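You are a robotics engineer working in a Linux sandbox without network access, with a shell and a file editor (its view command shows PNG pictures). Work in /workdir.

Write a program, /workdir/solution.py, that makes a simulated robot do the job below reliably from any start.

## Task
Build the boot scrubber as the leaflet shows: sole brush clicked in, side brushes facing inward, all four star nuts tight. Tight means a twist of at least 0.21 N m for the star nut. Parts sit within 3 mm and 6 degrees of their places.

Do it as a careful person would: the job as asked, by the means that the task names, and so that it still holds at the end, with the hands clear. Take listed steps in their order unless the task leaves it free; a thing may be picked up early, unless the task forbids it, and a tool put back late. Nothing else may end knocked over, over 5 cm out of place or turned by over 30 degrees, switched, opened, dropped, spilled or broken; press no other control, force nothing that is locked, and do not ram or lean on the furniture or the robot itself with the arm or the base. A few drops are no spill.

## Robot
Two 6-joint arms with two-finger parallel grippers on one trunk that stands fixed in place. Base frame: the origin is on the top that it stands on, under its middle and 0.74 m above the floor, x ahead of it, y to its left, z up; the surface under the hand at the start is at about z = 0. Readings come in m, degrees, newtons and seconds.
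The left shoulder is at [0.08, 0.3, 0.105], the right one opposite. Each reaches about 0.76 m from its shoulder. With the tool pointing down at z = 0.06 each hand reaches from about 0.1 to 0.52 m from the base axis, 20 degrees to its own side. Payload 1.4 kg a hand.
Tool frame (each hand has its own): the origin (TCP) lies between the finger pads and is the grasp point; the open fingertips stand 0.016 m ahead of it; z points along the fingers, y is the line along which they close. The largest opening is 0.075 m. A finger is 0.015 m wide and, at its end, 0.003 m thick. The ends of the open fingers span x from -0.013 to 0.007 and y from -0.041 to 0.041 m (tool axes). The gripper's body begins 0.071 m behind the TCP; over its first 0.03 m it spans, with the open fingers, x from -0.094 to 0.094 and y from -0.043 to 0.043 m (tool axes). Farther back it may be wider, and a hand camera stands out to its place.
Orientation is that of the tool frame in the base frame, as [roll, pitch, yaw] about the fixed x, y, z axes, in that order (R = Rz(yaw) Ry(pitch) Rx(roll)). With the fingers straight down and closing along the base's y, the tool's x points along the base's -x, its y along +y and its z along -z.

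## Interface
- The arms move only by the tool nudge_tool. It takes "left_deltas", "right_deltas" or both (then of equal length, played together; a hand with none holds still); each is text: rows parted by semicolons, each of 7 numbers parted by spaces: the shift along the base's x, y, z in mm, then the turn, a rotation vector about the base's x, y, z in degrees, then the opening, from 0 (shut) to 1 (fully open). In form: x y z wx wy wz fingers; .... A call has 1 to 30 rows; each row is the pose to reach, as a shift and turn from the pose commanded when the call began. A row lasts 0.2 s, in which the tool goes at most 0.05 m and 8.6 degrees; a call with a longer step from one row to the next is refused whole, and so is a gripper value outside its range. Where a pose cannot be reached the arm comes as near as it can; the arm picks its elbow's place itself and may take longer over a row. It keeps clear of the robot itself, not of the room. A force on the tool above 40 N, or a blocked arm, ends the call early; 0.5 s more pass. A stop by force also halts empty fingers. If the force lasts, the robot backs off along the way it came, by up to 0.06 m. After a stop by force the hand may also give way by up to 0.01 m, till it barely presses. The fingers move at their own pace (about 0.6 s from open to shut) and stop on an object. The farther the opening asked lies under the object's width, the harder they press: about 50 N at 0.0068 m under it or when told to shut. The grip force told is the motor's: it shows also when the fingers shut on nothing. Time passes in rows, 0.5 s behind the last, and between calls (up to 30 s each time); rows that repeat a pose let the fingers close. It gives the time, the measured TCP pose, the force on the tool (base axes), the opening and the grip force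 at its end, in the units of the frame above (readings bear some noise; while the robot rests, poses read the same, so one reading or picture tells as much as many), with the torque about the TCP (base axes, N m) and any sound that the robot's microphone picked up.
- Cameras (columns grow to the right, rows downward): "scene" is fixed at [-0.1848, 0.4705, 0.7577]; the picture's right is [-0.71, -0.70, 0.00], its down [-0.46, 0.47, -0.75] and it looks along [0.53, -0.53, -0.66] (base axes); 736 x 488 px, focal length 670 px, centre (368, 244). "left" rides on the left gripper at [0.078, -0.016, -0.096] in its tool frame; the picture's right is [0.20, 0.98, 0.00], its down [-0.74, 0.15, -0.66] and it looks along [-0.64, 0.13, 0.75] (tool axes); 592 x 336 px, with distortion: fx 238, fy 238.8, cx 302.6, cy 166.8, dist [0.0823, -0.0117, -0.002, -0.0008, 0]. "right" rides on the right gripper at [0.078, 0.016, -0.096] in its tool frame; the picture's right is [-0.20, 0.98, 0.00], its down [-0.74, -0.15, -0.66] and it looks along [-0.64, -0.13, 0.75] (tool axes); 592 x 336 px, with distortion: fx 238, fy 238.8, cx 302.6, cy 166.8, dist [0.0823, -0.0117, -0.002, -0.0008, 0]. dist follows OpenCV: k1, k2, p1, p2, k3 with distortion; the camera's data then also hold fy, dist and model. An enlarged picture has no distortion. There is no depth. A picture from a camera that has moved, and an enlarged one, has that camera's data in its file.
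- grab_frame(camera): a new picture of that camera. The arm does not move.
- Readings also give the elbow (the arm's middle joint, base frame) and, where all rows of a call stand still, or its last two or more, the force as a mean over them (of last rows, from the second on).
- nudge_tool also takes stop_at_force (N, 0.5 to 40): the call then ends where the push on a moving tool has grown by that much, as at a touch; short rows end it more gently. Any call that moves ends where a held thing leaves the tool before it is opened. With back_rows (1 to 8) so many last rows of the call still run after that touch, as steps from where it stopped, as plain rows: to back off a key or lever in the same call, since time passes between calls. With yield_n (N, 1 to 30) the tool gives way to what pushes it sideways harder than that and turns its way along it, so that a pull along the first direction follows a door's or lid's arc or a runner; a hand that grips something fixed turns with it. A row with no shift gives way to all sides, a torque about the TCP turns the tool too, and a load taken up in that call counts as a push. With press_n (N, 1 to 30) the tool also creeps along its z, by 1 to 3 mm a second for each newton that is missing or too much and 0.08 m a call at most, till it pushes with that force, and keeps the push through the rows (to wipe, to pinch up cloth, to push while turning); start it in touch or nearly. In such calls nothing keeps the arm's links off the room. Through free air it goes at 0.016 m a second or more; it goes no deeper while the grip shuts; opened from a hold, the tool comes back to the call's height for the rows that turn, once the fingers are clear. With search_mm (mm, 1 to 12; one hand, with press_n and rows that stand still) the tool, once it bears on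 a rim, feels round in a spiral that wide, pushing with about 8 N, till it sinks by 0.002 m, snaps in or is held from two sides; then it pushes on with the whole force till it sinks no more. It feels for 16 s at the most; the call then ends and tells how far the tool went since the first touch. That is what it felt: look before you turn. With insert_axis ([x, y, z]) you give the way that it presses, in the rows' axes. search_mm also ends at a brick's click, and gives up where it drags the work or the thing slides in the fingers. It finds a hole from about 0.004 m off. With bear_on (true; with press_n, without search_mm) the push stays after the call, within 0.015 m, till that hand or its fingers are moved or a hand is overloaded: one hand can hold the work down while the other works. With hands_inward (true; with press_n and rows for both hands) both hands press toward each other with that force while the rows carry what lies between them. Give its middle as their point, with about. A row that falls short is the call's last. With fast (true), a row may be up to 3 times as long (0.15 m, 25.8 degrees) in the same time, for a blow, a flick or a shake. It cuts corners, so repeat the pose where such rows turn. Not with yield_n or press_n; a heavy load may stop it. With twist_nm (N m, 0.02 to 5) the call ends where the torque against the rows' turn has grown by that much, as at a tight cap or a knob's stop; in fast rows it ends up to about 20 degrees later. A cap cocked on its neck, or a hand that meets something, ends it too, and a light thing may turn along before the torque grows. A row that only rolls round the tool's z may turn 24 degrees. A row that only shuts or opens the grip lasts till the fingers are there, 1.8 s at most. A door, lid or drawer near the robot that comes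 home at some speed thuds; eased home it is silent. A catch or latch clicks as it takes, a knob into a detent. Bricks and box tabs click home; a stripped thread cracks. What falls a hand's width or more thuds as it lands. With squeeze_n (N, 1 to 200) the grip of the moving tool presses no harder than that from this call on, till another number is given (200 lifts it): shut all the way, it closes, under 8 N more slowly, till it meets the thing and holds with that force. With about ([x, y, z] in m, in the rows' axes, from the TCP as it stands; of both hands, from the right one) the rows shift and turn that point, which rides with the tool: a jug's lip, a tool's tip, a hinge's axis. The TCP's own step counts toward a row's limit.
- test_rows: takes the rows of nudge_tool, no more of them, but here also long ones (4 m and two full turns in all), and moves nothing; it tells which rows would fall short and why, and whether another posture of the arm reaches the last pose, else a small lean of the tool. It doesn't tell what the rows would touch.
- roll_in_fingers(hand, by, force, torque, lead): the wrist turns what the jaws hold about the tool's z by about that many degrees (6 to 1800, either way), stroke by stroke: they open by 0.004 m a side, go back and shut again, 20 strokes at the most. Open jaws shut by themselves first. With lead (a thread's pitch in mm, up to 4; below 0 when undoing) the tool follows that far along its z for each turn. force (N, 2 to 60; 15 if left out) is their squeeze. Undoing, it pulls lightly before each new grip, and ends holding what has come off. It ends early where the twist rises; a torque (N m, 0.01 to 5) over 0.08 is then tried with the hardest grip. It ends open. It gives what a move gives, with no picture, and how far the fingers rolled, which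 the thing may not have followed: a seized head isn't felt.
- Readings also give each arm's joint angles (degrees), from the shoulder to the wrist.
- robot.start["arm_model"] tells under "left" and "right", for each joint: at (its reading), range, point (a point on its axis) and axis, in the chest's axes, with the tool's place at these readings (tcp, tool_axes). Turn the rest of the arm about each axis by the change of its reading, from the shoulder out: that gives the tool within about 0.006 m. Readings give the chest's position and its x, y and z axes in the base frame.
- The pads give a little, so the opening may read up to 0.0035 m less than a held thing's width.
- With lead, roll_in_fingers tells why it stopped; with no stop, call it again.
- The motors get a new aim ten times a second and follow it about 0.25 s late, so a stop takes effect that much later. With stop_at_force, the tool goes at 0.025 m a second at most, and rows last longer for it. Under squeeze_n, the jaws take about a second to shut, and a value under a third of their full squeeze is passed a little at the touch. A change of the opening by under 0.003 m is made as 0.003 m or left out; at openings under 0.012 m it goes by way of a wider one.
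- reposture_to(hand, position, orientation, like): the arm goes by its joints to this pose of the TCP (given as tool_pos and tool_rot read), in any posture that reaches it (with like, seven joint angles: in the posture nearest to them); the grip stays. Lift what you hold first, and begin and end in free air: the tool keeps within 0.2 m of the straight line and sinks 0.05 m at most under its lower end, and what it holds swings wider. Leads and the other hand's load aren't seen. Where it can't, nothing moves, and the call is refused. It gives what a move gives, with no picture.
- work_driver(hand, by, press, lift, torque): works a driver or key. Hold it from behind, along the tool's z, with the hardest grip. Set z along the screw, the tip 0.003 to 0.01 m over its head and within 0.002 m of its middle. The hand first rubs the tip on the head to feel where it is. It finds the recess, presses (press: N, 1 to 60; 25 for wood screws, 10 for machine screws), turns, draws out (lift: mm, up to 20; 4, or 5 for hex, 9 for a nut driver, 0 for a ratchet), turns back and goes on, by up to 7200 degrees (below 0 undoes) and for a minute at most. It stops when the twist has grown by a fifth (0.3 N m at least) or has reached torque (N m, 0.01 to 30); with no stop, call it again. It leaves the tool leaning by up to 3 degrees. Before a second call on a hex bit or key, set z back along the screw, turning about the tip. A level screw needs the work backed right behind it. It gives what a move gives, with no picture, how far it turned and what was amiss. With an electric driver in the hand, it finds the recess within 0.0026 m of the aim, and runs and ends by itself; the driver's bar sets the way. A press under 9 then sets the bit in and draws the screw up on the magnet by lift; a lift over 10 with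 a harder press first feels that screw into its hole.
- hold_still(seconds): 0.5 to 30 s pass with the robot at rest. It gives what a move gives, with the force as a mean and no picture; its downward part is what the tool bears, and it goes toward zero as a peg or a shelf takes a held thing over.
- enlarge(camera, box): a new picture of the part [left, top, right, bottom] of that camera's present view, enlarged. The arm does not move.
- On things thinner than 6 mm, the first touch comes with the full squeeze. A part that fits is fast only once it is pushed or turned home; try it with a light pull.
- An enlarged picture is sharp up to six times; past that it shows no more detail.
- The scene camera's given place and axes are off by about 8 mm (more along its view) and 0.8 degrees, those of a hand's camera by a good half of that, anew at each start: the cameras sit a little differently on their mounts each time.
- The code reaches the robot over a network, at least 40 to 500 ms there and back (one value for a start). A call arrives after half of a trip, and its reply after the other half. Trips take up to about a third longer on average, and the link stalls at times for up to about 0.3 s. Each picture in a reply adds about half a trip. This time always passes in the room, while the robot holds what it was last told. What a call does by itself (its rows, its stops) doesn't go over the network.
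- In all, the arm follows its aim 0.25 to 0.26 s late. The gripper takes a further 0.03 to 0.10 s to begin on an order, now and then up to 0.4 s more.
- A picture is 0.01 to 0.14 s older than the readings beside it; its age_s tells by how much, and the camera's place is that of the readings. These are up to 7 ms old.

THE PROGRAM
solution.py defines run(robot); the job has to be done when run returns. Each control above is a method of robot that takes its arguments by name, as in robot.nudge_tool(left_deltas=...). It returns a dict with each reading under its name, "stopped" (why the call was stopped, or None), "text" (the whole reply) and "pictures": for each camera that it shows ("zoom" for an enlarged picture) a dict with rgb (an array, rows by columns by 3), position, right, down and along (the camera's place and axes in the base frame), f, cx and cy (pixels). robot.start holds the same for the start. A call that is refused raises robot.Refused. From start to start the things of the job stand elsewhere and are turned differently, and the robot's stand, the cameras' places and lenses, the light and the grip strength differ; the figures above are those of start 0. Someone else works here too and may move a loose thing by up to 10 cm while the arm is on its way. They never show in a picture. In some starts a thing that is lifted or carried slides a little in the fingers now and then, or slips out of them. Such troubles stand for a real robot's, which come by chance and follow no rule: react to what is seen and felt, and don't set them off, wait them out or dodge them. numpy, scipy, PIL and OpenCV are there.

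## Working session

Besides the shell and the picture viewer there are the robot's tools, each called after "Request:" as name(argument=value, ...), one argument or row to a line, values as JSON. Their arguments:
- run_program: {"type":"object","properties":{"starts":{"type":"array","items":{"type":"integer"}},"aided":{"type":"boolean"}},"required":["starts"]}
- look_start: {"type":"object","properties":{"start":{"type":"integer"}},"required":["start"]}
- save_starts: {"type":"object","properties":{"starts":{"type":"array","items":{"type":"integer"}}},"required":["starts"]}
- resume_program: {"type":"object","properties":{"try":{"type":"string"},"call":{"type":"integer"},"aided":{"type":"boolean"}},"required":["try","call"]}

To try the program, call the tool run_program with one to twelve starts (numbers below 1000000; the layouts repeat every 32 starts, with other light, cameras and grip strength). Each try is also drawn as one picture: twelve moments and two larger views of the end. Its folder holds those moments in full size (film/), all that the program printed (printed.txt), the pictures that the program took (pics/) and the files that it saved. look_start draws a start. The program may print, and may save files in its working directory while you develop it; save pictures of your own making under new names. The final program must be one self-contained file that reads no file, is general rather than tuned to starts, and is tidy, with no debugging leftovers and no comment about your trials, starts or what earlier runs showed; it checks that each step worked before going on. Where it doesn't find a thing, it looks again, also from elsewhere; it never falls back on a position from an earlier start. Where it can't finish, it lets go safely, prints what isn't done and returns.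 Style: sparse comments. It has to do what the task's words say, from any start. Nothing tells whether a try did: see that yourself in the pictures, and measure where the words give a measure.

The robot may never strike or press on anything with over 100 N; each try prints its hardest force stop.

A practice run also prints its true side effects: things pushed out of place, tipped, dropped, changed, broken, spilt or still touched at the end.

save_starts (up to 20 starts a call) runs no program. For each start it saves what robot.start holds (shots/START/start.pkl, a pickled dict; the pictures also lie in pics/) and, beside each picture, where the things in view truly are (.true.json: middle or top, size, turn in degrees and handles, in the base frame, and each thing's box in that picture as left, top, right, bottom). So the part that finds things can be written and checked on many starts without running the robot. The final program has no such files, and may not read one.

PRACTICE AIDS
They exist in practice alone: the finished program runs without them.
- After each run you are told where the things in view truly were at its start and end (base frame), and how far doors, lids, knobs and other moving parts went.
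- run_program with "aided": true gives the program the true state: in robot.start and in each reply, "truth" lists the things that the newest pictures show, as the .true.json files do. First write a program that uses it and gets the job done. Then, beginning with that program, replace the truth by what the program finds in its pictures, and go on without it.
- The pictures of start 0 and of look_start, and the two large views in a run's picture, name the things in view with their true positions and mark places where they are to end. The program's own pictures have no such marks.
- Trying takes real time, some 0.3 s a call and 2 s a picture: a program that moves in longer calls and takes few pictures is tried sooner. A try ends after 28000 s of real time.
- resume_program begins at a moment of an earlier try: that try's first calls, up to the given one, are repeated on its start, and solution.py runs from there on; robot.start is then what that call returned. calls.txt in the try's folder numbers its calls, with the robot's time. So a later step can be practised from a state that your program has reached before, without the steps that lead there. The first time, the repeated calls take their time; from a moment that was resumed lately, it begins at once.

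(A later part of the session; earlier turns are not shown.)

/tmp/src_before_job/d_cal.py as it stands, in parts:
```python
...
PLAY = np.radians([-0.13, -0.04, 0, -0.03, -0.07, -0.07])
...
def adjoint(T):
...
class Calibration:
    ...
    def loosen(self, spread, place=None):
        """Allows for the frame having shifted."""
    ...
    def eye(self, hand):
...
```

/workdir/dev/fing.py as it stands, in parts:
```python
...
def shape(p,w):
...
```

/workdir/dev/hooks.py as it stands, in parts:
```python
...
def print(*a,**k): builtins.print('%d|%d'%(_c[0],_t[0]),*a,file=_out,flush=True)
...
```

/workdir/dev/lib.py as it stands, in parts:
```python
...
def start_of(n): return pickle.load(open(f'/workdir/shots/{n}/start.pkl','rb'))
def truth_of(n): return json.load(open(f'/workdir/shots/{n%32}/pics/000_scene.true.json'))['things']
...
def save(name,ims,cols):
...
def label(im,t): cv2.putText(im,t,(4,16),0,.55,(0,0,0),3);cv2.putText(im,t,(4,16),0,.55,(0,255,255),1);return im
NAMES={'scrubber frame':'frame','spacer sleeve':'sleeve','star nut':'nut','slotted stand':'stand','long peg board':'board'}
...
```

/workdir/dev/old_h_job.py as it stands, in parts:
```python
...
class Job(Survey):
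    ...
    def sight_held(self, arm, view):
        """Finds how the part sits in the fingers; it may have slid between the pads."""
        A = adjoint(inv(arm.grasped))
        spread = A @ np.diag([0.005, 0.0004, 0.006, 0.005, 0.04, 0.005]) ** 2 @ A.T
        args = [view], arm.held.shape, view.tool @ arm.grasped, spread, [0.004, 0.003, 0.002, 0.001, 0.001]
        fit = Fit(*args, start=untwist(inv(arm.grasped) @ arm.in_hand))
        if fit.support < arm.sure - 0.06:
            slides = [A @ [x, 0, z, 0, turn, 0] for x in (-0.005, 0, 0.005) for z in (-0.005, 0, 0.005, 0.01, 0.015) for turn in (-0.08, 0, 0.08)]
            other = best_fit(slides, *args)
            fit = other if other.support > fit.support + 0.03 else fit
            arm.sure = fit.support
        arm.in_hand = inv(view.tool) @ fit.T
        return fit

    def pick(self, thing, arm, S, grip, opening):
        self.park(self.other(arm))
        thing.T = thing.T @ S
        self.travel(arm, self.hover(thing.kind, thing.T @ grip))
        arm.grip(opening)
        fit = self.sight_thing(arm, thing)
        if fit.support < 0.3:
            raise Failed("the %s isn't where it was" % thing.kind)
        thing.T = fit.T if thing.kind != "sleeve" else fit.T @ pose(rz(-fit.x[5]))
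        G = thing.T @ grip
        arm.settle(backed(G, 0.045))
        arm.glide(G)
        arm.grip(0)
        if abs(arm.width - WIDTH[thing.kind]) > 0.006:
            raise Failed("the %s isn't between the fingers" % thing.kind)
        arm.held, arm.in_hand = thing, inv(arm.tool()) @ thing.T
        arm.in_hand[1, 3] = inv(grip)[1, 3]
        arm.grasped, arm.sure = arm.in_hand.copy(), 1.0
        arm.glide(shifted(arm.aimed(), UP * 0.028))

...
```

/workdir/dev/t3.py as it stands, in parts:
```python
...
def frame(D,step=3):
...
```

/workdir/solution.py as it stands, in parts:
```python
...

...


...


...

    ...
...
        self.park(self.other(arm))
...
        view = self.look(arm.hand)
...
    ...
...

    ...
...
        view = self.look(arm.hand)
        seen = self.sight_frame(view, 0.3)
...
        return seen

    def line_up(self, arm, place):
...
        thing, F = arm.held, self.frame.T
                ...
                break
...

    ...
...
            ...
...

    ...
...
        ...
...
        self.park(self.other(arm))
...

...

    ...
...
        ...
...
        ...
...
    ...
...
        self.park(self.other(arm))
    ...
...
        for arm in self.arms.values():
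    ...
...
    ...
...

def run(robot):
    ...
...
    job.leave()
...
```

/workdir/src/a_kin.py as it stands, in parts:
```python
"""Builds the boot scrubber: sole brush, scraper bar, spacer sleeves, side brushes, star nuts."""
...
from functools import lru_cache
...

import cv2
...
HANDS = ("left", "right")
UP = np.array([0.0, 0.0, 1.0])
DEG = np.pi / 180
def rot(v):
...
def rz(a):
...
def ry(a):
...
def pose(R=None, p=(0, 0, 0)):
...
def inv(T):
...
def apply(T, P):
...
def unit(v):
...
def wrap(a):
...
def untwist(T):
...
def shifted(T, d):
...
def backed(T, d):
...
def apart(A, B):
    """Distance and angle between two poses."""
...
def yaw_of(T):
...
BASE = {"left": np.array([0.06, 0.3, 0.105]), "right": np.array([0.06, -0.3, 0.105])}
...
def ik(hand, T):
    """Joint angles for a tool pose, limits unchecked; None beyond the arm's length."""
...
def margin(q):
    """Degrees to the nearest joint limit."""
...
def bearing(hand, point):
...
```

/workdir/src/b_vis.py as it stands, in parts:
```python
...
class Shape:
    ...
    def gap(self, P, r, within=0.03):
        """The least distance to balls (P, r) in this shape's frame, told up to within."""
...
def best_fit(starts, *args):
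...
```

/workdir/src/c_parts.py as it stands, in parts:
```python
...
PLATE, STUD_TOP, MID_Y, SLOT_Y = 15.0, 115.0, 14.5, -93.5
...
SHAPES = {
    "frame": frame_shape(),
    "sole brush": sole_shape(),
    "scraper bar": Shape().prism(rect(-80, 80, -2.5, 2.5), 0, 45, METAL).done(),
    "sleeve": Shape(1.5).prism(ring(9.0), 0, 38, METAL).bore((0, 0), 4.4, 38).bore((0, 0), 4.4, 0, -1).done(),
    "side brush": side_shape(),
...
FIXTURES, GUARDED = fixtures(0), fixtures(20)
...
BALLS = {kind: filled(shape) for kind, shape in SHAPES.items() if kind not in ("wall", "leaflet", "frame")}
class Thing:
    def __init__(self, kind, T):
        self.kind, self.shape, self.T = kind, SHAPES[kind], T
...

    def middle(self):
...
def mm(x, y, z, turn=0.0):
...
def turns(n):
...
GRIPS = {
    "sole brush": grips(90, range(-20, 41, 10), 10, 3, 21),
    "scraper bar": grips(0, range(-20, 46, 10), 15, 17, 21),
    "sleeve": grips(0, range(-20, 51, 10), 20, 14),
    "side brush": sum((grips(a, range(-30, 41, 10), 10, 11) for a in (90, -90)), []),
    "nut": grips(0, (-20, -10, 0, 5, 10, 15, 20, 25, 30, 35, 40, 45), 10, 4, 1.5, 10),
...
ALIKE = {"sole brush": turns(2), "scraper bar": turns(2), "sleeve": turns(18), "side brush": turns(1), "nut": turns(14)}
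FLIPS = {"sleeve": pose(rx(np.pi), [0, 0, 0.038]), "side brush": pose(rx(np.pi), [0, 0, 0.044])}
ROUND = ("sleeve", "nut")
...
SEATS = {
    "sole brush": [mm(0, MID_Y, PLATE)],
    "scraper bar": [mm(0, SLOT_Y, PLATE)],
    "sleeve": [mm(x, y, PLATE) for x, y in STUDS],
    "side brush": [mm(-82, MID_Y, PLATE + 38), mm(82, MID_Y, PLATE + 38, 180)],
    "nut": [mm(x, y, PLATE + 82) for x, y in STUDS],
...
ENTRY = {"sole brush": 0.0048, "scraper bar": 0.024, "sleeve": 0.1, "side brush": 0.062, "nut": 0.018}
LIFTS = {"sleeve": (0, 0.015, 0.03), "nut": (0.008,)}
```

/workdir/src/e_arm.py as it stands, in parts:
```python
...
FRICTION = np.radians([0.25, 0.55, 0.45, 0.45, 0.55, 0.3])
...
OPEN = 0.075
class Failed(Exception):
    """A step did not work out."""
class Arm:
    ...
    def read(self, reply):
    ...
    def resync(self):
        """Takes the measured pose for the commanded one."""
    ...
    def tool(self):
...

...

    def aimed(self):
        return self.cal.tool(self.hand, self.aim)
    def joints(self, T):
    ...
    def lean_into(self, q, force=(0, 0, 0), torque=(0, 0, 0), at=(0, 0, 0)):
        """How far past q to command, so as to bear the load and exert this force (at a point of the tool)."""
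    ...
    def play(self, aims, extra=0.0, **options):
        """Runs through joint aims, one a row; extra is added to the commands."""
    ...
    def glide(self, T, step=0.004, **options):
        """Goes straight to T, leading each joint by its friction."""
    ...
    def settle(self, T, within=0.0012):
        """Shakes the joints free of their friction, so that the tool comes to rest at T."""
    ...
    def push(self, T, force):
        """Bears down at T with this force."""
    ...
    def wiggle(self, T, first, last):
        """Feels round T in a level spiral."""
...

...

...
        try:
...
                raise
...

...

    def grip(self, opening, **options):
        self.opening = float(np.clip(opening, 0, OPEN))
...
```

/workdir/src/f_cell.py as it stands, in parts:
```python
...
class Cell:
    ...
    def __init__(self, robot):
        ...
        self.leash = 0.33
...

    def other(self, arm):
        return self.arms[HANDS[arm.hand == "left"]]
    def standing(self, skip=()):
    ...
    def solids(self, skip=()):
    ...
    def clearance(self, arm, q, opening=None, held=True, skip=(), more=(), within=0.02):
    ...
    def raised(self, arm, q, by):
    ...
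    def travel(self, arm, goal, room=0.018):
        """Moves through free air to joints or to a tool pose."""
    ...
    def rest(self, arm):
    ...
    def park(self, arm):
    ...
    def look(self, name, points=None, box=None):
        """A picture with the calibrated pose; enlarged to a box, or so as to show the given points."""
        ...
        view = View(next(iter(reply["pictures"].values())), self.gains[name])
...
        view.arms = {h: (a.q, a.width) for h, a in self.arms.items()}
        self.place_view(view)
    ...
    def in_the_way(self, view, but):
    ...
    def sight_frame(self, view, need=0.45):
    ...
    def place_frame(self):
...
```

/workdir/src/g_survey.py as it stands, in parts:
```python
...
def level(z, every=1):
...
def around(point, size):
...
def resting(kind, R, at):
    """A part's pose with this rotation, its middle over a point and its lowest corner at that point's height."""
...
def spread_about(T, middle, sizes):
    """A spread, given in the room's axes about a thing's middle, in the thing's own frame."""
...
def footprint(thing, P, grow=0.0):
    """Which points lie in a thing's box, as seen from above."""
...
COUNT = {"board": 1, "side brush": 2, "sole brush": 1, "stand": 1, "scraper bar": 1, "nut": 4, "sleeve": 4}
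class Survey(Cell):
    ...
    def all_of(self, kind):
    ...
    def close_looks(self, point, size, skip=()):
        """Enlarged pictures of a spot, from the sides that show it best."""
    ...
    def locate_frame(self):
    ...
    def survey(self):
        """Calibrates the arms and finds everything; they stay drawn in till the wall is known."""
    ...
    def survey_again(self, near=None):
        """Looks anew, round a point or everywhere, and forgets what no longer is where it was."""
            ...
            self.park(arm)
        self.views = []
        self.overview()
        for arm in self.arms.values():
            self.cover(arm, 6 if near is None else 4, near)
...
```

```bash
cd /workdir && mv src/h_job.py dev/old_h_job.py && cat > src/h_plan.py <<'E'


# ---------------------------------------------------------------- planning

HOVER = 0.06
ABOVE = 0.012
Way = namedtuple("Way", "cost arm turn grip opening")


def width_in(kind, grip):
    return np.ptp(SHAPES[kind].corners @ grip[:3, 1])


def hover(kind, G):
    return G @ pose(None, [0 if kind in ROUND else 0.025, 0, -HOVER])


def lying_grips(thing):
    """Tool poses on a part that doesn't stand upright, each with a cost."""
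    middle = apply(thing.T, [0, 0, 0.0115]) if thing.kind == "nut" else thing.middle()
    floor, out = apply(thing.T, thing.shape.corners)[:, 2].min(), []
    for axis in [S[:3, 0] for S in turns(36)] if thing.kind in ROUND else [*np.eye(3), *-np.eye(3)]:
        y, width = thing.T[:3, :3] @ axis, np.ptp(thing.shape.corners @ axis)
        for lean in range(-45, 51, 5) if abs(y[2]) < 0.2 and width < 0.06 else ():
            z = rot(y * lean * DEG) @ unit(y * y[2] - UP)
            R = np.c_[np.cross(y, z), y, z]
            room = middle[2] - floor - 0.002 - 0.005 * abs(R[2, 0]) - (width / 2 + 0.007) * abs(y[2])
            past = min(room / -z[2], 0.0145)
            if past > 0.0035 or thing.kind not in ROUND:
                out.append((inv(thing.T) @ pose(R, middle + z * (past - 0.0145)), abs(lean) / 25 + 6 * abs(y[2])))
    return out


class Planner(Survey):
    def loose(self, kind):
        return [t for t in self.all_of(kind) if t.seat is None]

    def free_seats(self, kind):
        taken = [t.seat for t in self.all_of(kind)]
        return [k for k in range(len(SEATS[kind])) if k not in taken]

    def rate(self, arm, poses, opening, skip=(), more=()):
        """The cost of passing through these tool poses, by joint margins and clearance."""
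        qs, room = [], 0.012
        for T in poses:
            qs.append(self.cal.joints(arm.hand, T))
            if margin(qs[-1]) < 1.5:
                return np.inf
        for q in qs:
            room = self.clearance(arm, q, opening, False, skip, more, room)
            if room < 0.001:
                return np.inf
        return 8 / min(map(margin, qs)) + 0.004 / room

    def rate_pick(self, arm, thing, grip):
        """The cost of taking a part with this grip, and the opening for it."""
        G, best = thing.T @ grip, (np.inf, 0)
        if margin(self.cal.joints(arm.hand, shifted(G, UP * 0.03))) < 1:
            return best
        poses = G, backed(G, 0.02), backed(G, 0.045), hover(thing.kind, G)
        for k, extra in enumerate((0.024, 0.016, 0.01)):
            opening = min(width_in(thing.kind, grip) + extra, OPEN)
            best = min(best, (self.rate(arm, poses, opening, more=[thing]) + 0.7 * k + self.misgiving(arm, G), opening))
            if best[0] < 2:
                break
        return best

    def misgiving(self, arm, G):
        """An extra cost for tool poses like those at which something went wrong."""
        return sum(4 * np.exp(-(d / 0.03) ** 2 - (a / 0.35) ** 2) for d, a in (apart(G, T) for hand, T in self.mishaps if hand == arm.hand))

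    def ways_to_pick(self, thing):
        """The ways to take a part as it lies, cheapest first."""
        up = FLIPS.get(thing.kind, np.eye(4)) if thing.T[2, 2] < 0 else np.eye(4)
        if (thing.T @ up)[2, 2] > 0.95:
            grips, likes = GRIPS[thing.kind], [up @ S for S in ALIKE[thing.kind]]
        else:
            grips, likes = lying_grips(thing), [np.eye(4)]
        ways = []
        for arm in self.arms.values():
            for grip, cost in grips:
                more, opening, S = min(((*self.rate_pick(arm, thing, S @ grip), S) for S in likes), key=lambda o: o[0])
                if more < np.inf:
                    ways.append(Way(cost + more, arm, S, grip, opening))
        return sorted(ways, key=lambda way: way.cost)

    def rate_seat(self, arm, thing, grip, place, lift):
        G, entry = self.frame.T @ place @ grip, ENTRY[thing.kind]
        low = shifted(G, UP * lift)
        poses = shifted(G, UP * (entry + ABOVE)), low, shifted(G, UP * (entry + lift) / 2), backed(low, 0.03)
        cost = self.rate(arm, poses, min(width_in(thing.kind, grip) + 0.01, OPEN), [thing])
        return cost + (self.misgiving(arm, G) + 100 * lift if cost < np.inf else 0)

    def best_place(self, arm, thing, grip, seat):
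        """(cost, the part's pose on the frame, how high over that it is let go) for a part held this way."""
        kind, best = thing.kind, (np.inf, None, 0)
        for flip in [np.eye(4)] + [FLIPS[kind]] * (kind in FLIPS) if kind in FLIPS else [np.eye(4)]:
            for S in ALIKE[kind] if (flip @ grip)[2, 2] < 0.3 else ():
                place = SEATS[kind][seat] @ S @ flip
                for lift in LIFTS.get(kind, [0]):
                    cost = self.rate_seat(arm, thing, grip, place, lift) if 100 * lift < best[0] else np.inf
                    if cost < best[0]:
                        best = cost, place, lift
        return best

    def direct_ways(self, thing, seats, known):
        """For each seat the cheapest (cost, way) that brings a part there in one go."""
        best = {seat: (np.inf, None) for seat in seats}
        for way in self.ways_to_pick(thing):
            for seat in seats:
                if way.cost + 0.5 < best[seat][0]:
                    key = way.arm.hand, way.grip.tobytes(), seat
                    if key not in known:
                        known[key] = self.best_place(way.arm, thing, way.grip, seat)[0]
                    best[seat] = min(best[seat], (way.cost + known[key], way), key=lambda o: o[0])
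        return best

    def next_move(self, kind):
        """Shares the loose parts out among the free seats; gives the easiest (part, seat, way or None)."""
        things, seats, known = self.loose(kind), self.free_seats(kind), {}
        ways = [self.direct_ways(thing, seats, known) for thing in things]
        shares = [list(zip(range(len(things)), order)) for order in permutations(seats, len(things))]
        share = min(shares, key=lambda share: sum(min(ways[k][seat][0], 50) for k, seat in share))
        k, seat = min(share, key=lambda pair: ways[pair[0]][pair[1]][0])
        return things[k], seat, ways[k][seat][1]

    def stations(self, thing):
        """Poses on bare table for putting a part down on its way, the handiest first."""
        P = level(0, 12).reshape(-1, 3)
        reach = np.sort([np.linalg.norm(P[:, :2] - BASE[h][:2], axis=1) for h in HANDS], 0)
        handy = np.abs(reach[0] - 0.33) + 0.4 * np.maximum(reach[1] - 0.42, 0) + self.rng.uniform(0, 0.06, len(P))
        others, out = [t for t in self.standing([thing])], []
        for at in P[np.argsort(handy)[:250]]:
            for tilt in (0, 90) if thing.kind == "nut" else (0,):
                for yaw in self.rng.uniform(0, 2 * np.pi, 1 if thing.kind in ROUND else 3):
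                    new = Thing(thing.kind, resting(thing.kind, rz(yaw) @ ry(tilt * DEG), at))
                    B, r = apply(new.T, BALLS[thing.kind][:, :3]), BALLS[thing.kind][:, 3]
                    if at[0] > 0.12 and all(shape.gap(apply(inv(T), B), r) > 0.025 for shape, T in [(GUARDED, np.eye(4))] + self.solids([thing])):
                        out.append(new)
        return out[:150]

    def plan_detour(self, thing, seat, ways):
        """A way of holding a part, and a pose on the table from which it can be brought to its seat."""
        known, onward, kind = {}, {}, thing.kind
        likes = ALIKE[kind] + [S @ FLIPS[kind] for S in ALIKE[kind] if kind in FLIPS]
        self.things.remove(thing)
        best = np.inf, None, None
        for station in self.stations(thing):
            for way in ways:
                grips = [S @ way.grip for S in likes if (station.T @ S @ way.grip)[2, 2] < -0.5]
                cost, grip = min(((self.rate_pick(way.arm, station, grip)[0], grip) for grip in grips), key=lambda o: o[0], default=(np.inf, 0))
                if cost + way.cost + 1 < best[0]:
                    if station not in onward:
                        onward[station] = self.direct_ways(station, [seat], known)[seat][0]
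                    total = cost + way.cost + onward[station]
                    if total < best[0]:
                        best = total, way, station.T @ grip @ inv(way.grip)
            if len(onward) > (6 if best[1] else 40):
                break
        self.things.append(thing)
        return best[1:]

    def plan_strokes(self, seat):
        """The arm and its tool poses on a nut for the longest clockwise stroke."""
        best = -np.inf, None, None
        for arm in self.arms.values():
            for grip, cost in GRIPS["nut"]:
                poses = [SEATS["nut"][seat] @ S @ grip for S in turns(48)[::-1]]
                costs = [self.rate(arm, [self.frame.T @ G, shifted(self.frame.T @ G, UP * 0.02)], 0.046, self.all_of("nut")) for G in poses]
                for first in range(48):
                    count = next((n for n in range(30) if costs[(first + n) % 48] > 3.5), 30)
                    run = (poses + poses)[first:first + count]
                    worth = count - 3 * cost - (2 * self.misgiving(arm, self.frame.T @ run[0]) if run else 0)
                    if count > 5 and worth > best[0] and self.rate(arm, [backed(self.frame.T @ run[0], 0.045)], 0.046) < np.inf:
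                        best = worth, arm, run
        return best[1:]
E
cat > src/i_job.py <<'E'


# ---------------------------------------------------------------- the job

ORDER = ("sole brush", "scraper bar", "sleeve", "side brush", "nut")
PITCH = 0.00125
TORQUE = 0.3


class Gone(Failed):
    """A thing isn't where it was thought to be."""

    def __init__(self, thing):
        super().__init__("the %s isn't where it was" % thing.kind)
        self.thing = thing


def spin_of(T):
    """How far a pose is turned about its z."""
    return pose(rz(yaw_of(T)))


class Job(Planner):
    def sight_thing(self, view, thing, sizes):
        """Fits a part in a view, near the pose that it is thought to have."""
        args = [view], thing.shape, thing.T, spread_about(thing.T, thing.shape.middle, sizes)
        spins = [np.r_[np.zeros(5), a] for a in ((0, 0.3, -0.3) if thing.kind == "nut" else (0,))]
        return max((best_fit(spins, *args, [r for r in (0.012, 0.008, 0.005, 0.003, 0.002, 0.001, 0.001) if r <= reach],
                             self.in_the_way(view, thing)) for reach in (0.012, 0.005)), key=lambda fit: fit.support)

    def sight_held(self, arm):
        """Finds how the part sits in the fingers; it may have slid between the pads."""
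        thing, A = arm.held, adjoint(inv(arm.grasped))
        small = thing.kind in ROUND
        view = self.look(arm.hand, around(apply(arm.tool() @ arm.in_hand, thing.shape.middle), 0.035) if small else None)
        spread = A @ np.diag([0.005, 0.0004, 0.006, 0.005, 0.08 if small else 0.04, 0.005]) ** 2 @ A.T
        spins = np.zeros((1, 6))
        if thing.kind == "nut":
            spread, spins = spread + np.diag([0.0006, 0.0006, 0, 0, 0, 0.4]) ** 2, np.outer([0, 0.3, -0.3], np.eye(6)[5])
        args = [view], thing.shape, view.tool @ arm.grasped, spread, [0.004, 0.003, 0.002, 0.001, 0.001]
        fit = best_fit(spins + untwist(inv(arm.grasped) @ arm.in_hand), *args)
        if fit.support < arm.sure - 0.06:
            slides = [A @ [x, 0, z, 0, turn, 0] for x in (-0.005, 0, 0.005) for z in (-0.005, 0, 0.005, 0.01, 0.015) for turn in (-0.08, 0, 0.08)]
            other = best_fit(np.array(slides) + spins[0] + fit.x * np.eye(6)[5] * small, *args)
            fit = other if other.support > fit.support + 0.03 else fit
            arm.sure = fit.support
        arm.in_hand = inv(view.tool) @ fit.T
        return fit

    def pick(self, thing, way):
        """Takes a part up; gives False if it lies so differently that the way has to be planned again."""
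        arm, grip, was = way.arm, way.turn @ way.grip, thing.T
        self.park(self.other(arm))
        self.acting = arm, thing.T @ grip
        self.travel(arm, hover(thing.kind, thing.T @ grip))
        arm.grip(way.opening)
        view = self.look(arm.hand)
        for near in self.standing([thing]):
            if near.kind in COUNT and near.seat is None and near.shape.gap(apply(inv(near.T), thing.middle()[None]), np.zeros(1), 0.1) < 0.09:
                fit = self.sight_thing(view, near, [0.004, 0.004, 0.001, 0.005, 0.005, 0.02])
                near.T = fit.T if fit.support > 0.5 and near.kind != "board" else near.T
        if thing.kind in ROUND:
            view = self.look(arm.hand, around(thing.middle(), 0.04))
        tilt = 0.04 if thing.kind in ROUND else 0.005
        fit = self.sight_thing(view, thing, [0.008, 0.008, 0.0015, tilt, tilt, 0.3 if thing.kind == "nut" else 0.05])
        if fit.support < 0.4:
            raise Gone(thing)
        thing.T = fit.T
        if thing.kind in ROUND:
            grip = inv(spin_of(inv(was) @ thing.T)) @ grip
        cost, opening = self.rate_pick(arm, thing, grip)
        G = thing.T @ grip
        if cost == np.inf or apart(G, was @ way.turn @ way.grip)[0] > 0.012:
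            return False
        arm.grip(opening) if opening != way.opening else None
        arm.settle(backed(G, 0.045))
        arm.glide(G)
        arm.grip(0)
        if not max(width_in(thing.kind, grip) - 0.006, 0.001) < arm.width < width_in(thing.kind, grip) + 0.005:
            raise Gone(thing)
        arm.held, arm.in_hand = thing, inv(arm.tool()) @ thing.T
        arm.in_hand[1, 3] = inv(grip)[1, 3]
        arm.grasped, arm.sure, arm.span = arm.in_hand.copy(), 1.0, arm.width
        arm.glide(shifted(arm.aimed(), UP * 0.028))
        self.sight_held(arm)
        return True

    def fetch(self, kind):
        if not self.loose(kind):
            self.survey_again()
            raise Failed("no %s was to be found" % kind)
        thing, seat, way = self.next_move(kind)
        if way is None:
            way = self.plan_detour(thing, seat, self.ways_to_pick(thing))[0]
        if way is None:
            raise Gone(thing)
        thing.goal = seat
        if not self.pick(thing, way):
            raise Failed("the %s lies otherwise than it seemed" % kind)

    def let_go(self, arm, T):
        thing = arm.held
        arm.grip(arm.span + 0.014)
        thing.T, arm.held = T, None
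        arm.glide(backed(arm.aimed(), 0.035), 0.008)

    def put_down(self, arm, T):
        self.travel(arm, shifted(T, UP * 0.028) @ inv(arm.in_hand))
        self.sight_held(arm)
        arm.settle(shifted(T, UP * 0.02) @ inv(arm.in_hand), 0.003)
        arm.glide(shifted(T, -UP * 0.002) @ inv(arm.in_hand), 0.003)
        self.let_go(arm, T)

    def frame_seen(self, arm):
        """The frame's pose as a hand's camera has it now."""
        view = self.look(arm.hand)
        seen = self.sight_frame(view, 0.3)
        if seen is None:
            self.cal.loosen(0.006)
            seen = self.sight_frame(view, 0.4)
        if seen is None:
            raise Gone(self.frame)
        return seen

    def line_up(self, arm, place):
        """Brings the held part to rest just above its way in; gives the tool's pose with the part in its seat."""
        thing, F = arm.held, self.frame.T
        rise = UP * (ENTRY[thing.kind] + ABOVE)
        for _ in range(4):
            arm.settle(shifted(F @ place, rise) @ inv(arm.in_hand))
            F = self.frame_seen(arm)
            self.sight_held(arm)
            held = self.cal.tool(arm.hand, arm.sighted()) @ arm.in_hand
            if thing.kind in ROUND:
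                place = place @ spin_of(inv(F @ place) @ held)
            d, a = apart(shifted(F @ place, rise), held)
            if d < 0.0012 and a < (1.5 if thing.kind in ROUND else 0.5) * DEG:
                break
        return F @ place @ inv(arm.in_hand), place

    def short_of(self, arm, G):
        return arm.tool()[2, 3] - G[2, 3]

    def thread(self, arm, G, entry, lift):
        """Lowers the held part into its seat, feeling round where it catches."""
        for height in (entry - 0.01, (entry - 0.01 + lift) / 2, lift):
            low = shifted(G, UP * height)
            arm.glide(low, 0.002 if height == entry - 0.01 else 0.004)
            for size in (0.001, 0.004), (0.004, 0.007):
                if self.short_of(arm, low) > 0.0045:
                    arm.wiggle(low, *size)
            if self.short_of(arm, low) > 0.0045:
                raise Failed("the %s doesn't go in" % arm.held.kind)
            if height <= lift:
                return
        arm.push(low, 5)
        arm.push(low, 0)

    def snapped(self):
        sounds = " ".join(self.heard)
        return sounds.rfind("snap") > sounds.rfind("pop")

    def press(self, arm, G, forces):
        for force in forces:
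            if not self.snapped():
                arm.push(G, force)
        arm.push(G, 0)

    def click_in(self, arm, G):
        arm.glide(shifted(G, -UP * 0.004), 0.002)
        if self.short_of(arm, G) > 0.002:
            arm.wiggle(shifted(G, -UP * 0.006), 0.001, 0.004)
        self.press(arm, G, (10, 14, 18, 21))

    def press_home(self, thing):
        """Presses on the sole brush with shut fingers."""
        top = thing.T @ mm(0, 0, 46)
        options = [(self.rate(arm, [G, shifted(G, UP * 0.025)], 0, [thing]) + cost, arm, G) for arm in self.arms.values()
                   for grip, cost in grips(0, range(0, 41, 10), 0, 0, pad=14.5) for G in (top @ S @ grip for S in turns(12))]
        cost, arm, G = min(options, key=lambda o: o[0])
        if cost == np.inf:
            raise Failed("the sole brush can't be pressed home")
        self.park(self.other(arm))
        self.travel(arm, shifted(G, UP * 0.025))
        arm.grip(0)
        arm.settle(shifted(G, UP * 0.02), 0.003)
        arm.glide(G)
        self.press(arm, G, (8, 14, 19, 24, 28, 32))
        arm.glide(shifted(G, UP * 0.025))
        arm.grip(OPEN)

    def misfit(self, view, thing, F):
        """How far a part is seen to be from its place on the frame at F."""
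        thing.T = F @ thing.place
        fit = self.sight_thing(view, thing, [0.002, 0.002, 0.006, 0.02, 0.02, 0.3 if thing.kind == "nut" else 0.02])
        return np.linalg.norm(apply(fit.T, thing.shape.middle) - thing.middle()) if fit.support > 0.35 else np.inf

    def check_seated(self, arm, thing, within):
        view = self.look(arm.hand)
        F = self.sight_frame(view, 0.3)
        if self.misfit(view, thing, self.frame.T if F is None else F) > within:
            views = self.close_looks(thing.middle(), 0.04 if thing.kind in ROUND else 0.11, [thing])
            if np.median([self.misfit(view, thing, self.frame.T) for view in views]) > within + 0.002:
                raise Gone(thing)

    def deliver(self, arm):
        """Brings the held part to its seat, or else to the table for a better grip."""
        thing, grip = arm.held, inv(arm.in_hand)
        cost, place, lift = self.best_place(arm, thing, grip, thing.goal)
        if cost > 12:
            station = self.plan_detour(thing, thing.goal, [Way(0, arm, np.eye(4), grip, 0)])[1]
            if station is not None:
                return self.put_down(arm, station)
        if cost == np.inf:
            raise Failed("the %s can't be brought to its place" % thing.kind)
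        entry, G = ENTRY[thing.kind], self.frame.T @ place @ grip
        self.acting = arm, G
        if entry < 0.05 and thing.kind != "nut":
            self.travel(arm, self.raised(arm, arm.joints(shifted(G, UP * entry)), 0.11 - entry))
            self.frame_seen(arm)
        self.travel(arm, shifted(self.frame.T @ place @ grip, UP * (entry + ABOVE)))
        G, place = self.line_up(arm, place)
        if self.rate_seat(arm, thing, inv(arm.in_hand), place, lift) == np.inf and cost < np.inf and apart(grip, inv(arm.in_hand))[0] > 0.003:
            raise Failed("the %s has slid in the fingers" % thing.kind)
        if thing.kind == "sole brush":
            self.click_in(arm, G)
        else:
            self.thread(arm, G, entry, lift)
        thing.seat, thing.place = thing.goal, shifted(place, UP * lift * (thing.kind == "nut"))
        self.let_go(arm, self.frame.T @ thing.place)
        self.cal.loosen(0.0005)
        self.check_seated(arm, thing, 0.003)

    def tighten(self, nut):
        """Screws a nut down stroke by stroke, till it resists at the height of its seat."""
        arm, run = self.plan_strokes(nut.seat)
        if arm is None:
            raise Failed("no hand can turn the nut")
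        self.park(self.other(arm))
        self.acting = arm, self.frame.T @ run[0]

        def poses(F):
            return [shifted(F @ G, UP * (nut.place[2, 3] - SEATS["nut"][0][2, 3])) for G in run]

        self.travel(arm, backed(poses(self.frame.T)[0], 0.045))
        arm.grip(0.046)
        F = self.frame_seen(arm)
        arm.settle(backed(poses(F)[0], 0.03))
        arm.glide(poses(F)[0])
        stalls = 0
        while nut.turned < 12 and stalls < 2:
            arm.grip(0)
            if not 0.024 < arm.width < 0.034:
                raise Gone(nut)
            turned, stalled = arm.screw(poses(F), TORQUE)
            stalls = stalls + 1 if stalled and (not stalls or turned < 30 * DEG) else int(stalled)
            nut.turned += turned / (2 * np.pi)
            nut.place[2, 3] = max(nut.place[2, 3] - PITCH * turned / (2 * np.pi), SEATS["nut"][0][2, 3] + 0.0005)
            arm.grip(0.046)
            arm.resync() if stalled else None
            arm.unwind(poses(F))
        arm.glide(backed(arm.aimed(), 0.035), 0.008)
        if stalls < 2:
            raise Gone(nut)
        nut.place[2, 3] = SEATS["nut"][0][2, 3]
        self.check_seated(arm, nut, 0.003)
        nut.tight = True

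    def pending(self):
        """The next step in the leaflet's order, as (what isn't done, how to do it)."""
        for arm in self.arms.values():
            if arm.held:
                return lambda: self.deliver(arm)
        for kind in ORDER:
            for thing in self.all_of(kind):
                if thing.seat is not None and kind == "sole brush" and not self.snapped():
                    return lambda: self.press_home(thing)
                if thing.seat is not None and kind == "nut" and not thing.tight:
                    return lambda: self.tighten(thing)
            if self.free_seats(kind):
                return lambda: self.fetch(kind)

    def back_off(self, arm):
        """Gets a hand clear of whatever it touches; notes a part that has left it."""
        arm.grip(arm.opening)
        lost = arm.held if arm.held and arm.width < max(arm.span - 0.005, 0.001) else None
        if lost:
            lost.T, arm.held = arm.tool() @ arm.in_hand, None
        if arm.held:
            over = footprint(self.frame, arm.tool()[:3, 3], 0.02)
            top = (PLATE / 1000 + ENTRY[arm.held.kind] + ABOVE) if over else 0
            rise = max(SEATS[arm.held.kind][0][2, 3] - PLATE / 1000 + top - (arm.tool() @ arm.in_hand)[2, 3], 0.01)
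            moves = [shifted(arm.aimed(), UP * rise)]
        else:
            arm.grip(max(arm.opening, arm.width + 0.014))
            moves = [backed(arm.aimed(), 0.04), shifted(arm.aimed(), UP * 0.03)] if self.clearance(arm, arm.q) < 0.015 else []
        for T in moves:
            try:
                arm.glide(T)
                break
            except Failed:
                pass
        return lost

    def recover(self, why):
        if self.acting:
            self.mishaps.append((self.acting[0].hand, self.acting[1]))
        gone = [self.back_off(self.acting[0])] if self.acting else []
        self.acting = None
        for thing in {getattr(why, "thing", None), *gone} - {None}:
            if thing is self.frame:
                for arm in self.arms.values():
                    self.park(arm)
                self.locate_frame()
            else:
                self.things.remove(thing)
                self.survey_again(thing.middle())

    def build(self):
        self.survey()
        troubles = 0
        while self.pending():
            try:
                self.pending()()
            except Failed as why:
                troubles += 1
                if troubles > 20:
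                    raise
                self.recover(why)

    def leave(self):
        for arm in self.arms.values():
            self.park(arm)

    def undone(self):
        out = ["%d %s not in place" % (len(self.free_seats(kind)), kind) for kind in ORDER if self.free_seats(kind)]
        out += [] if self.snapped() else ["the sole brush isn't clicked in"]
        loose = 4 - sum(nut.tight for nut in self.all_of("nut"))
        return out + ["%d nut not tight" % loose] * bool(loose)


def run(robot):
    job = Job(robot)
    try:
        job.build()
    except Failed as why:
        print("Stopped:", why)
    job.leave()
    print("Not done: " + "; ".join(job.undone()) if job.undone() else "The boot scrubber is built.")
E
python3 - <<'E'
p='/workdir/src/a_kin.py';s=open(p).read()
s=s.replace("from functools import lru_cache\n","from collections import namedtuple\nfrom functools import lru_cache\nfrom itertools import permutations\n");open(p,'w').write(s)
p='/workdir/src/c_parts.py';s=open(p).read()
s=s.replace("        self.seat, self.place = None, None\n","        self.goal, self.seat, self.place = None, None, None\n        self.turned, self.tight = 0.0, False\n");open(p,'w').write(s)
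p='/workdir/src/f_cell.py';s=open(p).read()
s=s.replace("        self.views = []\n\n    def other","        self.views, self.mishaps, self.acting = [], [], None\n\n    def other")
s=s.replace('''        view.name, view.q = name, None
''','''        view.name, view.q = name, arm and arm.sighted()
''').replace('''        if arm:
            view.q = arm.q + PLAY * np.tanh((ik(name, arm.sent) - arm.lean_into(arm.aim) - arm.q) / 0.004)
''','')
open(p,'w').write(s)
p='/workdir/src/e_arm.py';s=open(p).read()
s=s.replace('''    def aimed(self):''','''    def sighted(self):
        """The readings with the joints' play taken into account."""
        return self.q + PLAY * np.tanh((ik(self.hand, self.sent) - self.lean_into(self.aim) - self.q) / 0.004)

    def aimed(self):''')
s=s.replace('''    def grip(self, opening''','''    def follow(self, poses, force=0, **options):
        """Runs through tool poses, one a row, bearing down with this force."""
        aims = np.array([self.joints(T) for T in [*poses, poses[-1]]])
        lead = FRICTION * np.tanh(np.diff([self.aim, *aims], axis=0) / (0.3 * DEG))
        self.play(aims, lead + [self.lean_into(q, -UP * force) for q in aims], **options)

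    def screw(self, poses, torque):
        """Turns what is gripped through these poses; gives how far it went and whether the torque stopped it."""
        start, stalled = self.tool(), False
        try:
            self.follow(poses[1:], 2, twist_nm=torque)
        except Failed as why:
            if "twist" not in str(why) and "torque" not in str(why):
                raise
            stalled = True
        return (0.5 - yaw_of(self.tool() @ inv(start))) % (2 * np.pi) - 0.5, stalled

    def unwind(self, poses):
        """Goes back to the first of these poses, by way of the others."""
        here = int(np.argmin([apart(self.aimed(), T)[1] for T in poses]))
        self.follow(poses[here::-1])

    def grip(self, opening''')
open(p,'w').write(s)
E
./build.sh
```

```text
2092 solution.py
```

```bash
cd /workdir && cat > dev/offline.py <<'E'
exec(open('/workdir/dev/lib.py').read())
def true_job(n):
    class R: start=start_of(n);Refused=KeyError
    job=Job(R);job.leash=1;job.n=n
    for t in truth_of(n):
        k=NAMES.get(t['name'],t['name']);T=pose(rz(t['yaw']*DEG),[*t['centre'][:2],t['foot_top_z'][0]])
        if t['tilt']>5: T=resting(k,rz(t['yaw']*DEG)@ry(t['tilt']*DEG),T[:3,3])
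        if k=='frame': job.cal.loosen(0,T);job.place_frame()
        elif k=='leaflet': job.things+=[Thing(k,T@mm(0,-96.5,0)),Thing('wall',T@mm(0,100,0))]
        elif k in SHAPES: job.things.append(Thing(k,T))
    for arm in job.arms.values(): arm.aim=arm.q=job.rest(arm)
    return job
def lean(G): return np.arccos(-G[2,2].clip(-1,1))/DEG*(1 if G[2,0]<0 else -1)
if __name__=='__main__' and sys.argv[0].endswith('offline.py'):
  for n in map(int,sys.argv[1:]):
    job=true_job(n);s='';t0=time.process_time()
    for kind in ORDER:
        s+=' |'+kind[:2]
        while job.loose(kind):
            thing,seat,way=job.next_move(kind);odd='~'*int(thing.T[2,2]<.95)
            if way is None:
                ways=job.ways_to_pick(thing);t=time.process_time();way,st=job.plan_detour(thing,seat,ways)
                if way is None: s+=' %sNONE(%d ways,%.2f,%.2f)'%(odd,len(ways),*thing.middle()[:2]);thing.seat=seat;thing.place=SEATS[kind][seat];job.place_frame();continue
                s+=' %sDET%s%.0fs>'%(odd,way.arm.hand[0],time.process_time()-t);thing.T=st;c,way=job.direct_ways(thing,[seat],{})[seat]
                if way is None: s+='LOST';thing.seat=seat;thing.place=SEATS[kind][seat];job.place_frame();continue
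            c,place,lift=job.best_place(way.arm,thing,way.grip,seat)
            s+=' %s%s%.0f'%(odd,way.arm.hand[0],c+way.cost);thing.seat=seat;thing.place=place;job.place_frame()
    s+=' | '+' '.join('%s%d'%(a.hand[0],len(r)*7.5) if a else 'NONE' for a,r in (job.plan_strokes(k) for k in range(4)))
    print(n,'%.0fs'%(time.process_time()-t0),s,flush=True)
E
export OMP_NUM_THREADS=1 OPENBLAS_NUM_THREADS=1; (python3 dev/offline.py $(seq 0 15) > /tmp/o1.txt 2>&1 &); timeout 560 python3 dev/offline.py $(seq 16 31) > /tmp/o2.txt 2>&1; sleep 15; cat /tmp/o1.txt /tmp/o2.txt
```

```text
0 10s  |so l2 |sc l2 |sl l2 l2 r2 r2 |si l2 r4 |nu r2 r3 r3 ~NONE(0 ways,0.47,-0.41) | r225 r225 l225 l225
1 11s  |so l2 |sc l3 |sl r2 l2 r2 l2 |si l2 r2 |nu r2 l2 r3 r3 | l150 r150 l225 r225
2 12s  |so l3 |sc l2 |sl r2 l2 r2 r2 |si l2 l2 |nu r2 r3 l3 l3 | l225 l157 l187 l225
3 12s  |so l2 |sc l3 |sl r2 r2 r2 l2 |si r2 DETl0s> l2 |nu l2 l3 r3 l3 | l225 r150 l225 r225
4 11s  |so NONE(0 ways,0.81,0.20) |sc NONE(0 ways,0.66,0.25) |sl r2 l2 r2 l2 |si l2 l3 |nu l2 l3 r3 r4 | l225 l142 l225 l180
5 9s  |so l3 |sc l2 |sl r2 l2 l2 |si l2 l2 |nu r2 r2 r3 | l210 l225 l225 l157
6 8s  |so l4 |sc l2 |sl l2 l2 r2 l2 |si l2 r2 |nu r2 r2 r3 r3 | r180 r225 l225 l225
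7 10s  |so l2 |sc l2 |sl r2 l2 r2 l2 |si r2 l2 |nu l2 r3 ~NONE(0 ways,0.46,-0.13) NONE(0 ways,0.67,-0.25) | r225 r225 l225 l225
8 9s  |so l2 |sc DETl1s> r1 |sl r2 l2 r2 r2 |si r2 r7 |nu r2 r2 r3 r3 | r225 r225 r157 l150
9 10s  |so l3 |sc l2 |sl l2 r2 l2 |si l2 r2 |nu r2 l2 l2 l3 | l225 l225 l225 l150
10 11s  |so l3 |sc l2 |sl l2 l2 r2 l2 |si l2 r3 |nu r2 l2 r3 r3 | l225 l172 r225 r150
11 10s  |so r2 |sc l2 |sl r2 l2 r2 l2 |si r2 l2 |nu r2 r2 r3 ~NONE(0 ways,0.48,-0.41) | r187 r225 r225 r127
12 9s  |so r2 |sc l2 |sl r2 l2 l2 r2 |si l3 DETr1s> r2 |nu r2 r3 r3 r3 | r225 r210 r157 r225
13 11s  |so l2 |sc l3 |sl l2 r2 r2 l2 |si r2 DETl1s> l2 |nu r2 r2 r3 l3 | l172 r150 l225 l225
14 9s  |so l2 |sc l2 |sl l2 l2 r2 l2 |si l2 r2 |nu r2 r2 l2 r3 | r165 r225 l225 l217
15 10s  |so l2 |sc l7 |sl r2 l2 l2 l2 |si l2 r3 |nu r2 r3 l4 ~r10 | l157 r150 l225 r225
16 12s  |so DETl0s> l2 |sc NONE(0 ways,0.51,0.17) |sl l2 r2 r2 l2 |si l2 r2 |nu r2 r2 r2 r3 | r225 r225 r172 l157
17 9s  |so l3 |sc l2 |sl l2 r2 l2 l2 |si l2 r3 |nu r2 l3 r3 | r225 r225 l225 l210
18 15s  |so l2 |sc l2 |sl l2 l2 r2 l2 |si l2 r3 |nu r2 l2 r2 r3 | l225 l225 r225 r225
19 15s  |so l2 |sc l2 |sl r2 r2 r2 ~r5 |si l2 DETr0s> r2 |nu r2 r2 r3 r3 | l225 r225 l225 r225
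20 9s  |so l2 |sc l1 |sl l2 l2 r2 l2 |si l2 r3 |nu r2 r2 r3 | l225 l165 r225 r157
21 11s  |so l2 |sc l2 |sl l2 r2 r2 l2 |si l2 r3 |nu r2 l2 r2 r3 | l225 l210 l150 l225
22 11s  |so l2 |sc NONE(0 ways,0.68,0.32) |sl r2 l2 l2 r2 |si l2 l2 |nu l2 l2 r2 l3 | l225 l142 l225 l172
23 7s  |so l3 |sc l2 |sl l2 l2 l2 |si l2 |nu r2 r2 r3 r7 | l225 l165 l225 l225
24 9s  |so l2 |sc l2 |sl l2 l2 l2 r2 |si l2 DETr1s> l2 |nu r2 r2 r3 r3 | l225 l157 r225 r172
25 9s  |so l4 |sc l1 |sl l2 r2 r2 l2 |si l2 r5 |nu r2 r2 l3 r3 | l225 l157 l225 r225
26 11s  |so l2 |sc l1 |sl r2 l2 l2 r2 |si l2 l2 |nu l2 r2 l3 r3 | l225 l165 l165 l225
27 12s  |so l2 |sc NONE(0 ways,0.50,0.16) |sl l2 r2 r2 l2 |si DETl0s> r2 DETr0s> r2 |nu r2 r2 r2 l3 | r187 r225 l225 r195
28 10s  |so l2 |sc l2 |sl l2 l2 r2 r2 |si l2 l2 |nu r2 l2 r3 NONE(0 ways,0.53,0.09) | l225 l225 l142 l172
29 11s  |so l2 |sc NONE(0 ways,0.49,0.61) |sl l2 l2 l2 l2 |si l2 l2 |nu l2 l2 l3 l3 | l225 l225 l225 l225
30 10s  |so r2 |sc l2 |sl l2 l2 r2 ~NONE(6 ways,0.56,-0.43) |si r2 l2 |nu r2 r2 l2 r3 | l195 l150 r225 r225
31 12s  |so l2 |sc l2 |sl l2 l2 r2 ~l8 |si l2 r3 |nu r2 r3 r3 r4 | l225 l165 r225 r225
```

```bash
cd /workdir && cat > dev/top.py <<'E'
exec(open('/workdir/dev/offline.py').read())
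def top(job,mark=None,sc=450):
    im=np.full((int(.95*sc),int(1.5*sc),3),235,np.uint8);px=lambda P:np.int32(np.c_[(.75-P[:,1])*sc,(.95-P[:,0])*sc])
    for t in [Thing('frame',job.frame.T)]+job.things:
        for h in t.shape.hulls: cv2.polylines(im,[cv2.convexHull(px(apply(t.T,h)))],True,(0,0,255) if t is mark else (60,60,60),1)
    for h in HANDS:
        c=tuple(px(BASE[h][None])[0].tolist());cv2.circle(im,c,int(.05*sc),(200,0,0),1);cv2.circle(im,c,int(.5*sc),(220,190,190),1)
    return label(im,str(job.n))
if sys.argv[0].endswith('top.py'):
  ims=[]
  for n,xy in ((4,(.66,.25)),(22,(.68,.32)),(16,(.51,.17)),(27,(.5,.16)),(29,(.49,.61)),(28,(.53,.09)),(7,(.67,-.25)),(7,(.46,-.13)),(0,(.47,-.41))):
    job=true_job(n);t=min([t for t in job.things if t.kind in ORDER],key=lambda t:np.linalg.norm(t.middle()[:2]-xy));ims.append(top(job,t,400))
    s=''
    for arm in job.arms.values():
        gs=[S@g for g,c in GRIPS[t.kind] for S in ALIKE[t.kind]] if t.T[2,2]>.95 else [g for g,c in lying_grips(t)]
        r=[]
        for g in gs:
            G=t.T@g;qs=[job.cal.joints(arm.hand,T) for T in (G,shifted(G,UP*.03),hover(t.kind,G))];m=[margin(q) for q in qs]
            r.append((min(m),lean(G),m,job.clearance(arm,qs[0],width_in(t.kind,g)+.01,False)*1000 if qs[0] is not None else -99))
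        r.sort(key=lambda x:-min(x[0],x[3]));s+='\n   '+arm.hand[0]+' r=%.2f rel=%.0f '%(np.linalg.norm((t.middle()-BASE[arm.hand])[:2]),wrap(yaw_of(t.T)-bearing(arm.hand,t.middle()))/DEG)+' '.join('[l%.0f m%s c%.1f]'%(x[1],np.round(x[2]),x[3]) for x in r[:2])
    print(n,t.kind,s)
  save('top',ims,3)
E
python3 dev/top.py
```

```text
4 scraper bar 
   l r=0.60 rel=-131 [l-20 m[-90. -90. -90.] c-99.0] [l-20 m[-90. -90. -90.] c-99.0]
   r r=0.82 rel=-178 [l-20 m[-90. -90. -90.] c-99.0] [l-20 m[-90. -90. -90.] c-99.0]
22 scraper bar 
   l r=0.62 rel=-113 [l-20 m[-90. -90. -90.] c-99.0] [l-20 m[-90. -90. -90.] c-99.0]
   r r=0.88 rel=-156 [l-20 m[-90. -90. -90.] c-99.0] [l-20 m[-90. -90. -90.] c-99.0]
16 scraper bar 
   l r=0.47 rel=-90 [l-10 m[11.  4. -5.] c4.5] [l0 m[11.  4. -6.] c4.5]
   r r=0.66 rel=-151 [l-20 m[-90. -90. -90.] c-99.0] [l-20 m[-90. -90. -90.] c-99.0]
27 scraper bar 
   l r=0.46 rel=-87 [l-20 m[15.  8. -1.] c4.5] [l-10 m[14.  7. -1.] c4.5]
   r r=0.63 rel=-151 [l40 m[ 20. -90.  45.] c4.5] [l-20 m[-90. -90. -90.] c-99.0]
29 scraper bar 
   l r=0.54 rel=-101 [l-20 m[-90. -90. -90.] c-99.0] [l-20 m[-90. -90. -90.] c-99.0]
   r r=1.01 rel=-130 [l-20 m[-90. -90. -90.] c-99.0] [l-20 m[-90. -90. -90.] c-99.0]
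28 nut 
   l r=0.52 rel=-22 [l21 m[21. 11.  8.] c1.0] [l25 m[32. 25. 22.] c0.9]
   r r=0.61 rel=-85 [l40 m[48. 42. 50.] c0.9] [l35 m[33. 16. 38.] c0.9]
7 nut 
   l r=0.82 rel=27 [l-20 m[-90. -90. -90.] c-99.0] [l-20 m[-90. -90. -90.] c-99.0]
   r r=0.61 rel=-19 [l45 m[53. 48. 55.] c-3.9] [l40 m[40. 31. 43.] c-9.3]
7 nut 
   l r=0.58 rel=-40 [l31 m[43. 35. 39.] c-2.9] [l36 m[52. 46. 48.] c-3.0]
   r r=0.43 rel=-111 [l-22 m[20. 20. 23.] c-2.8] [l-18 m[18. 18. 21.] c-2.8]
0 nut 
   l r=0.82 rel=161 [l45 m[-90. -90. -90.] c-99.0] [l40 m[-90. -90. -90.] c-99.0]
   r r=0.43 rel=116 [l-12 m[27. 22. 15.] c0.1] [l-8 m[31. 25. 19.] c0.0]
```

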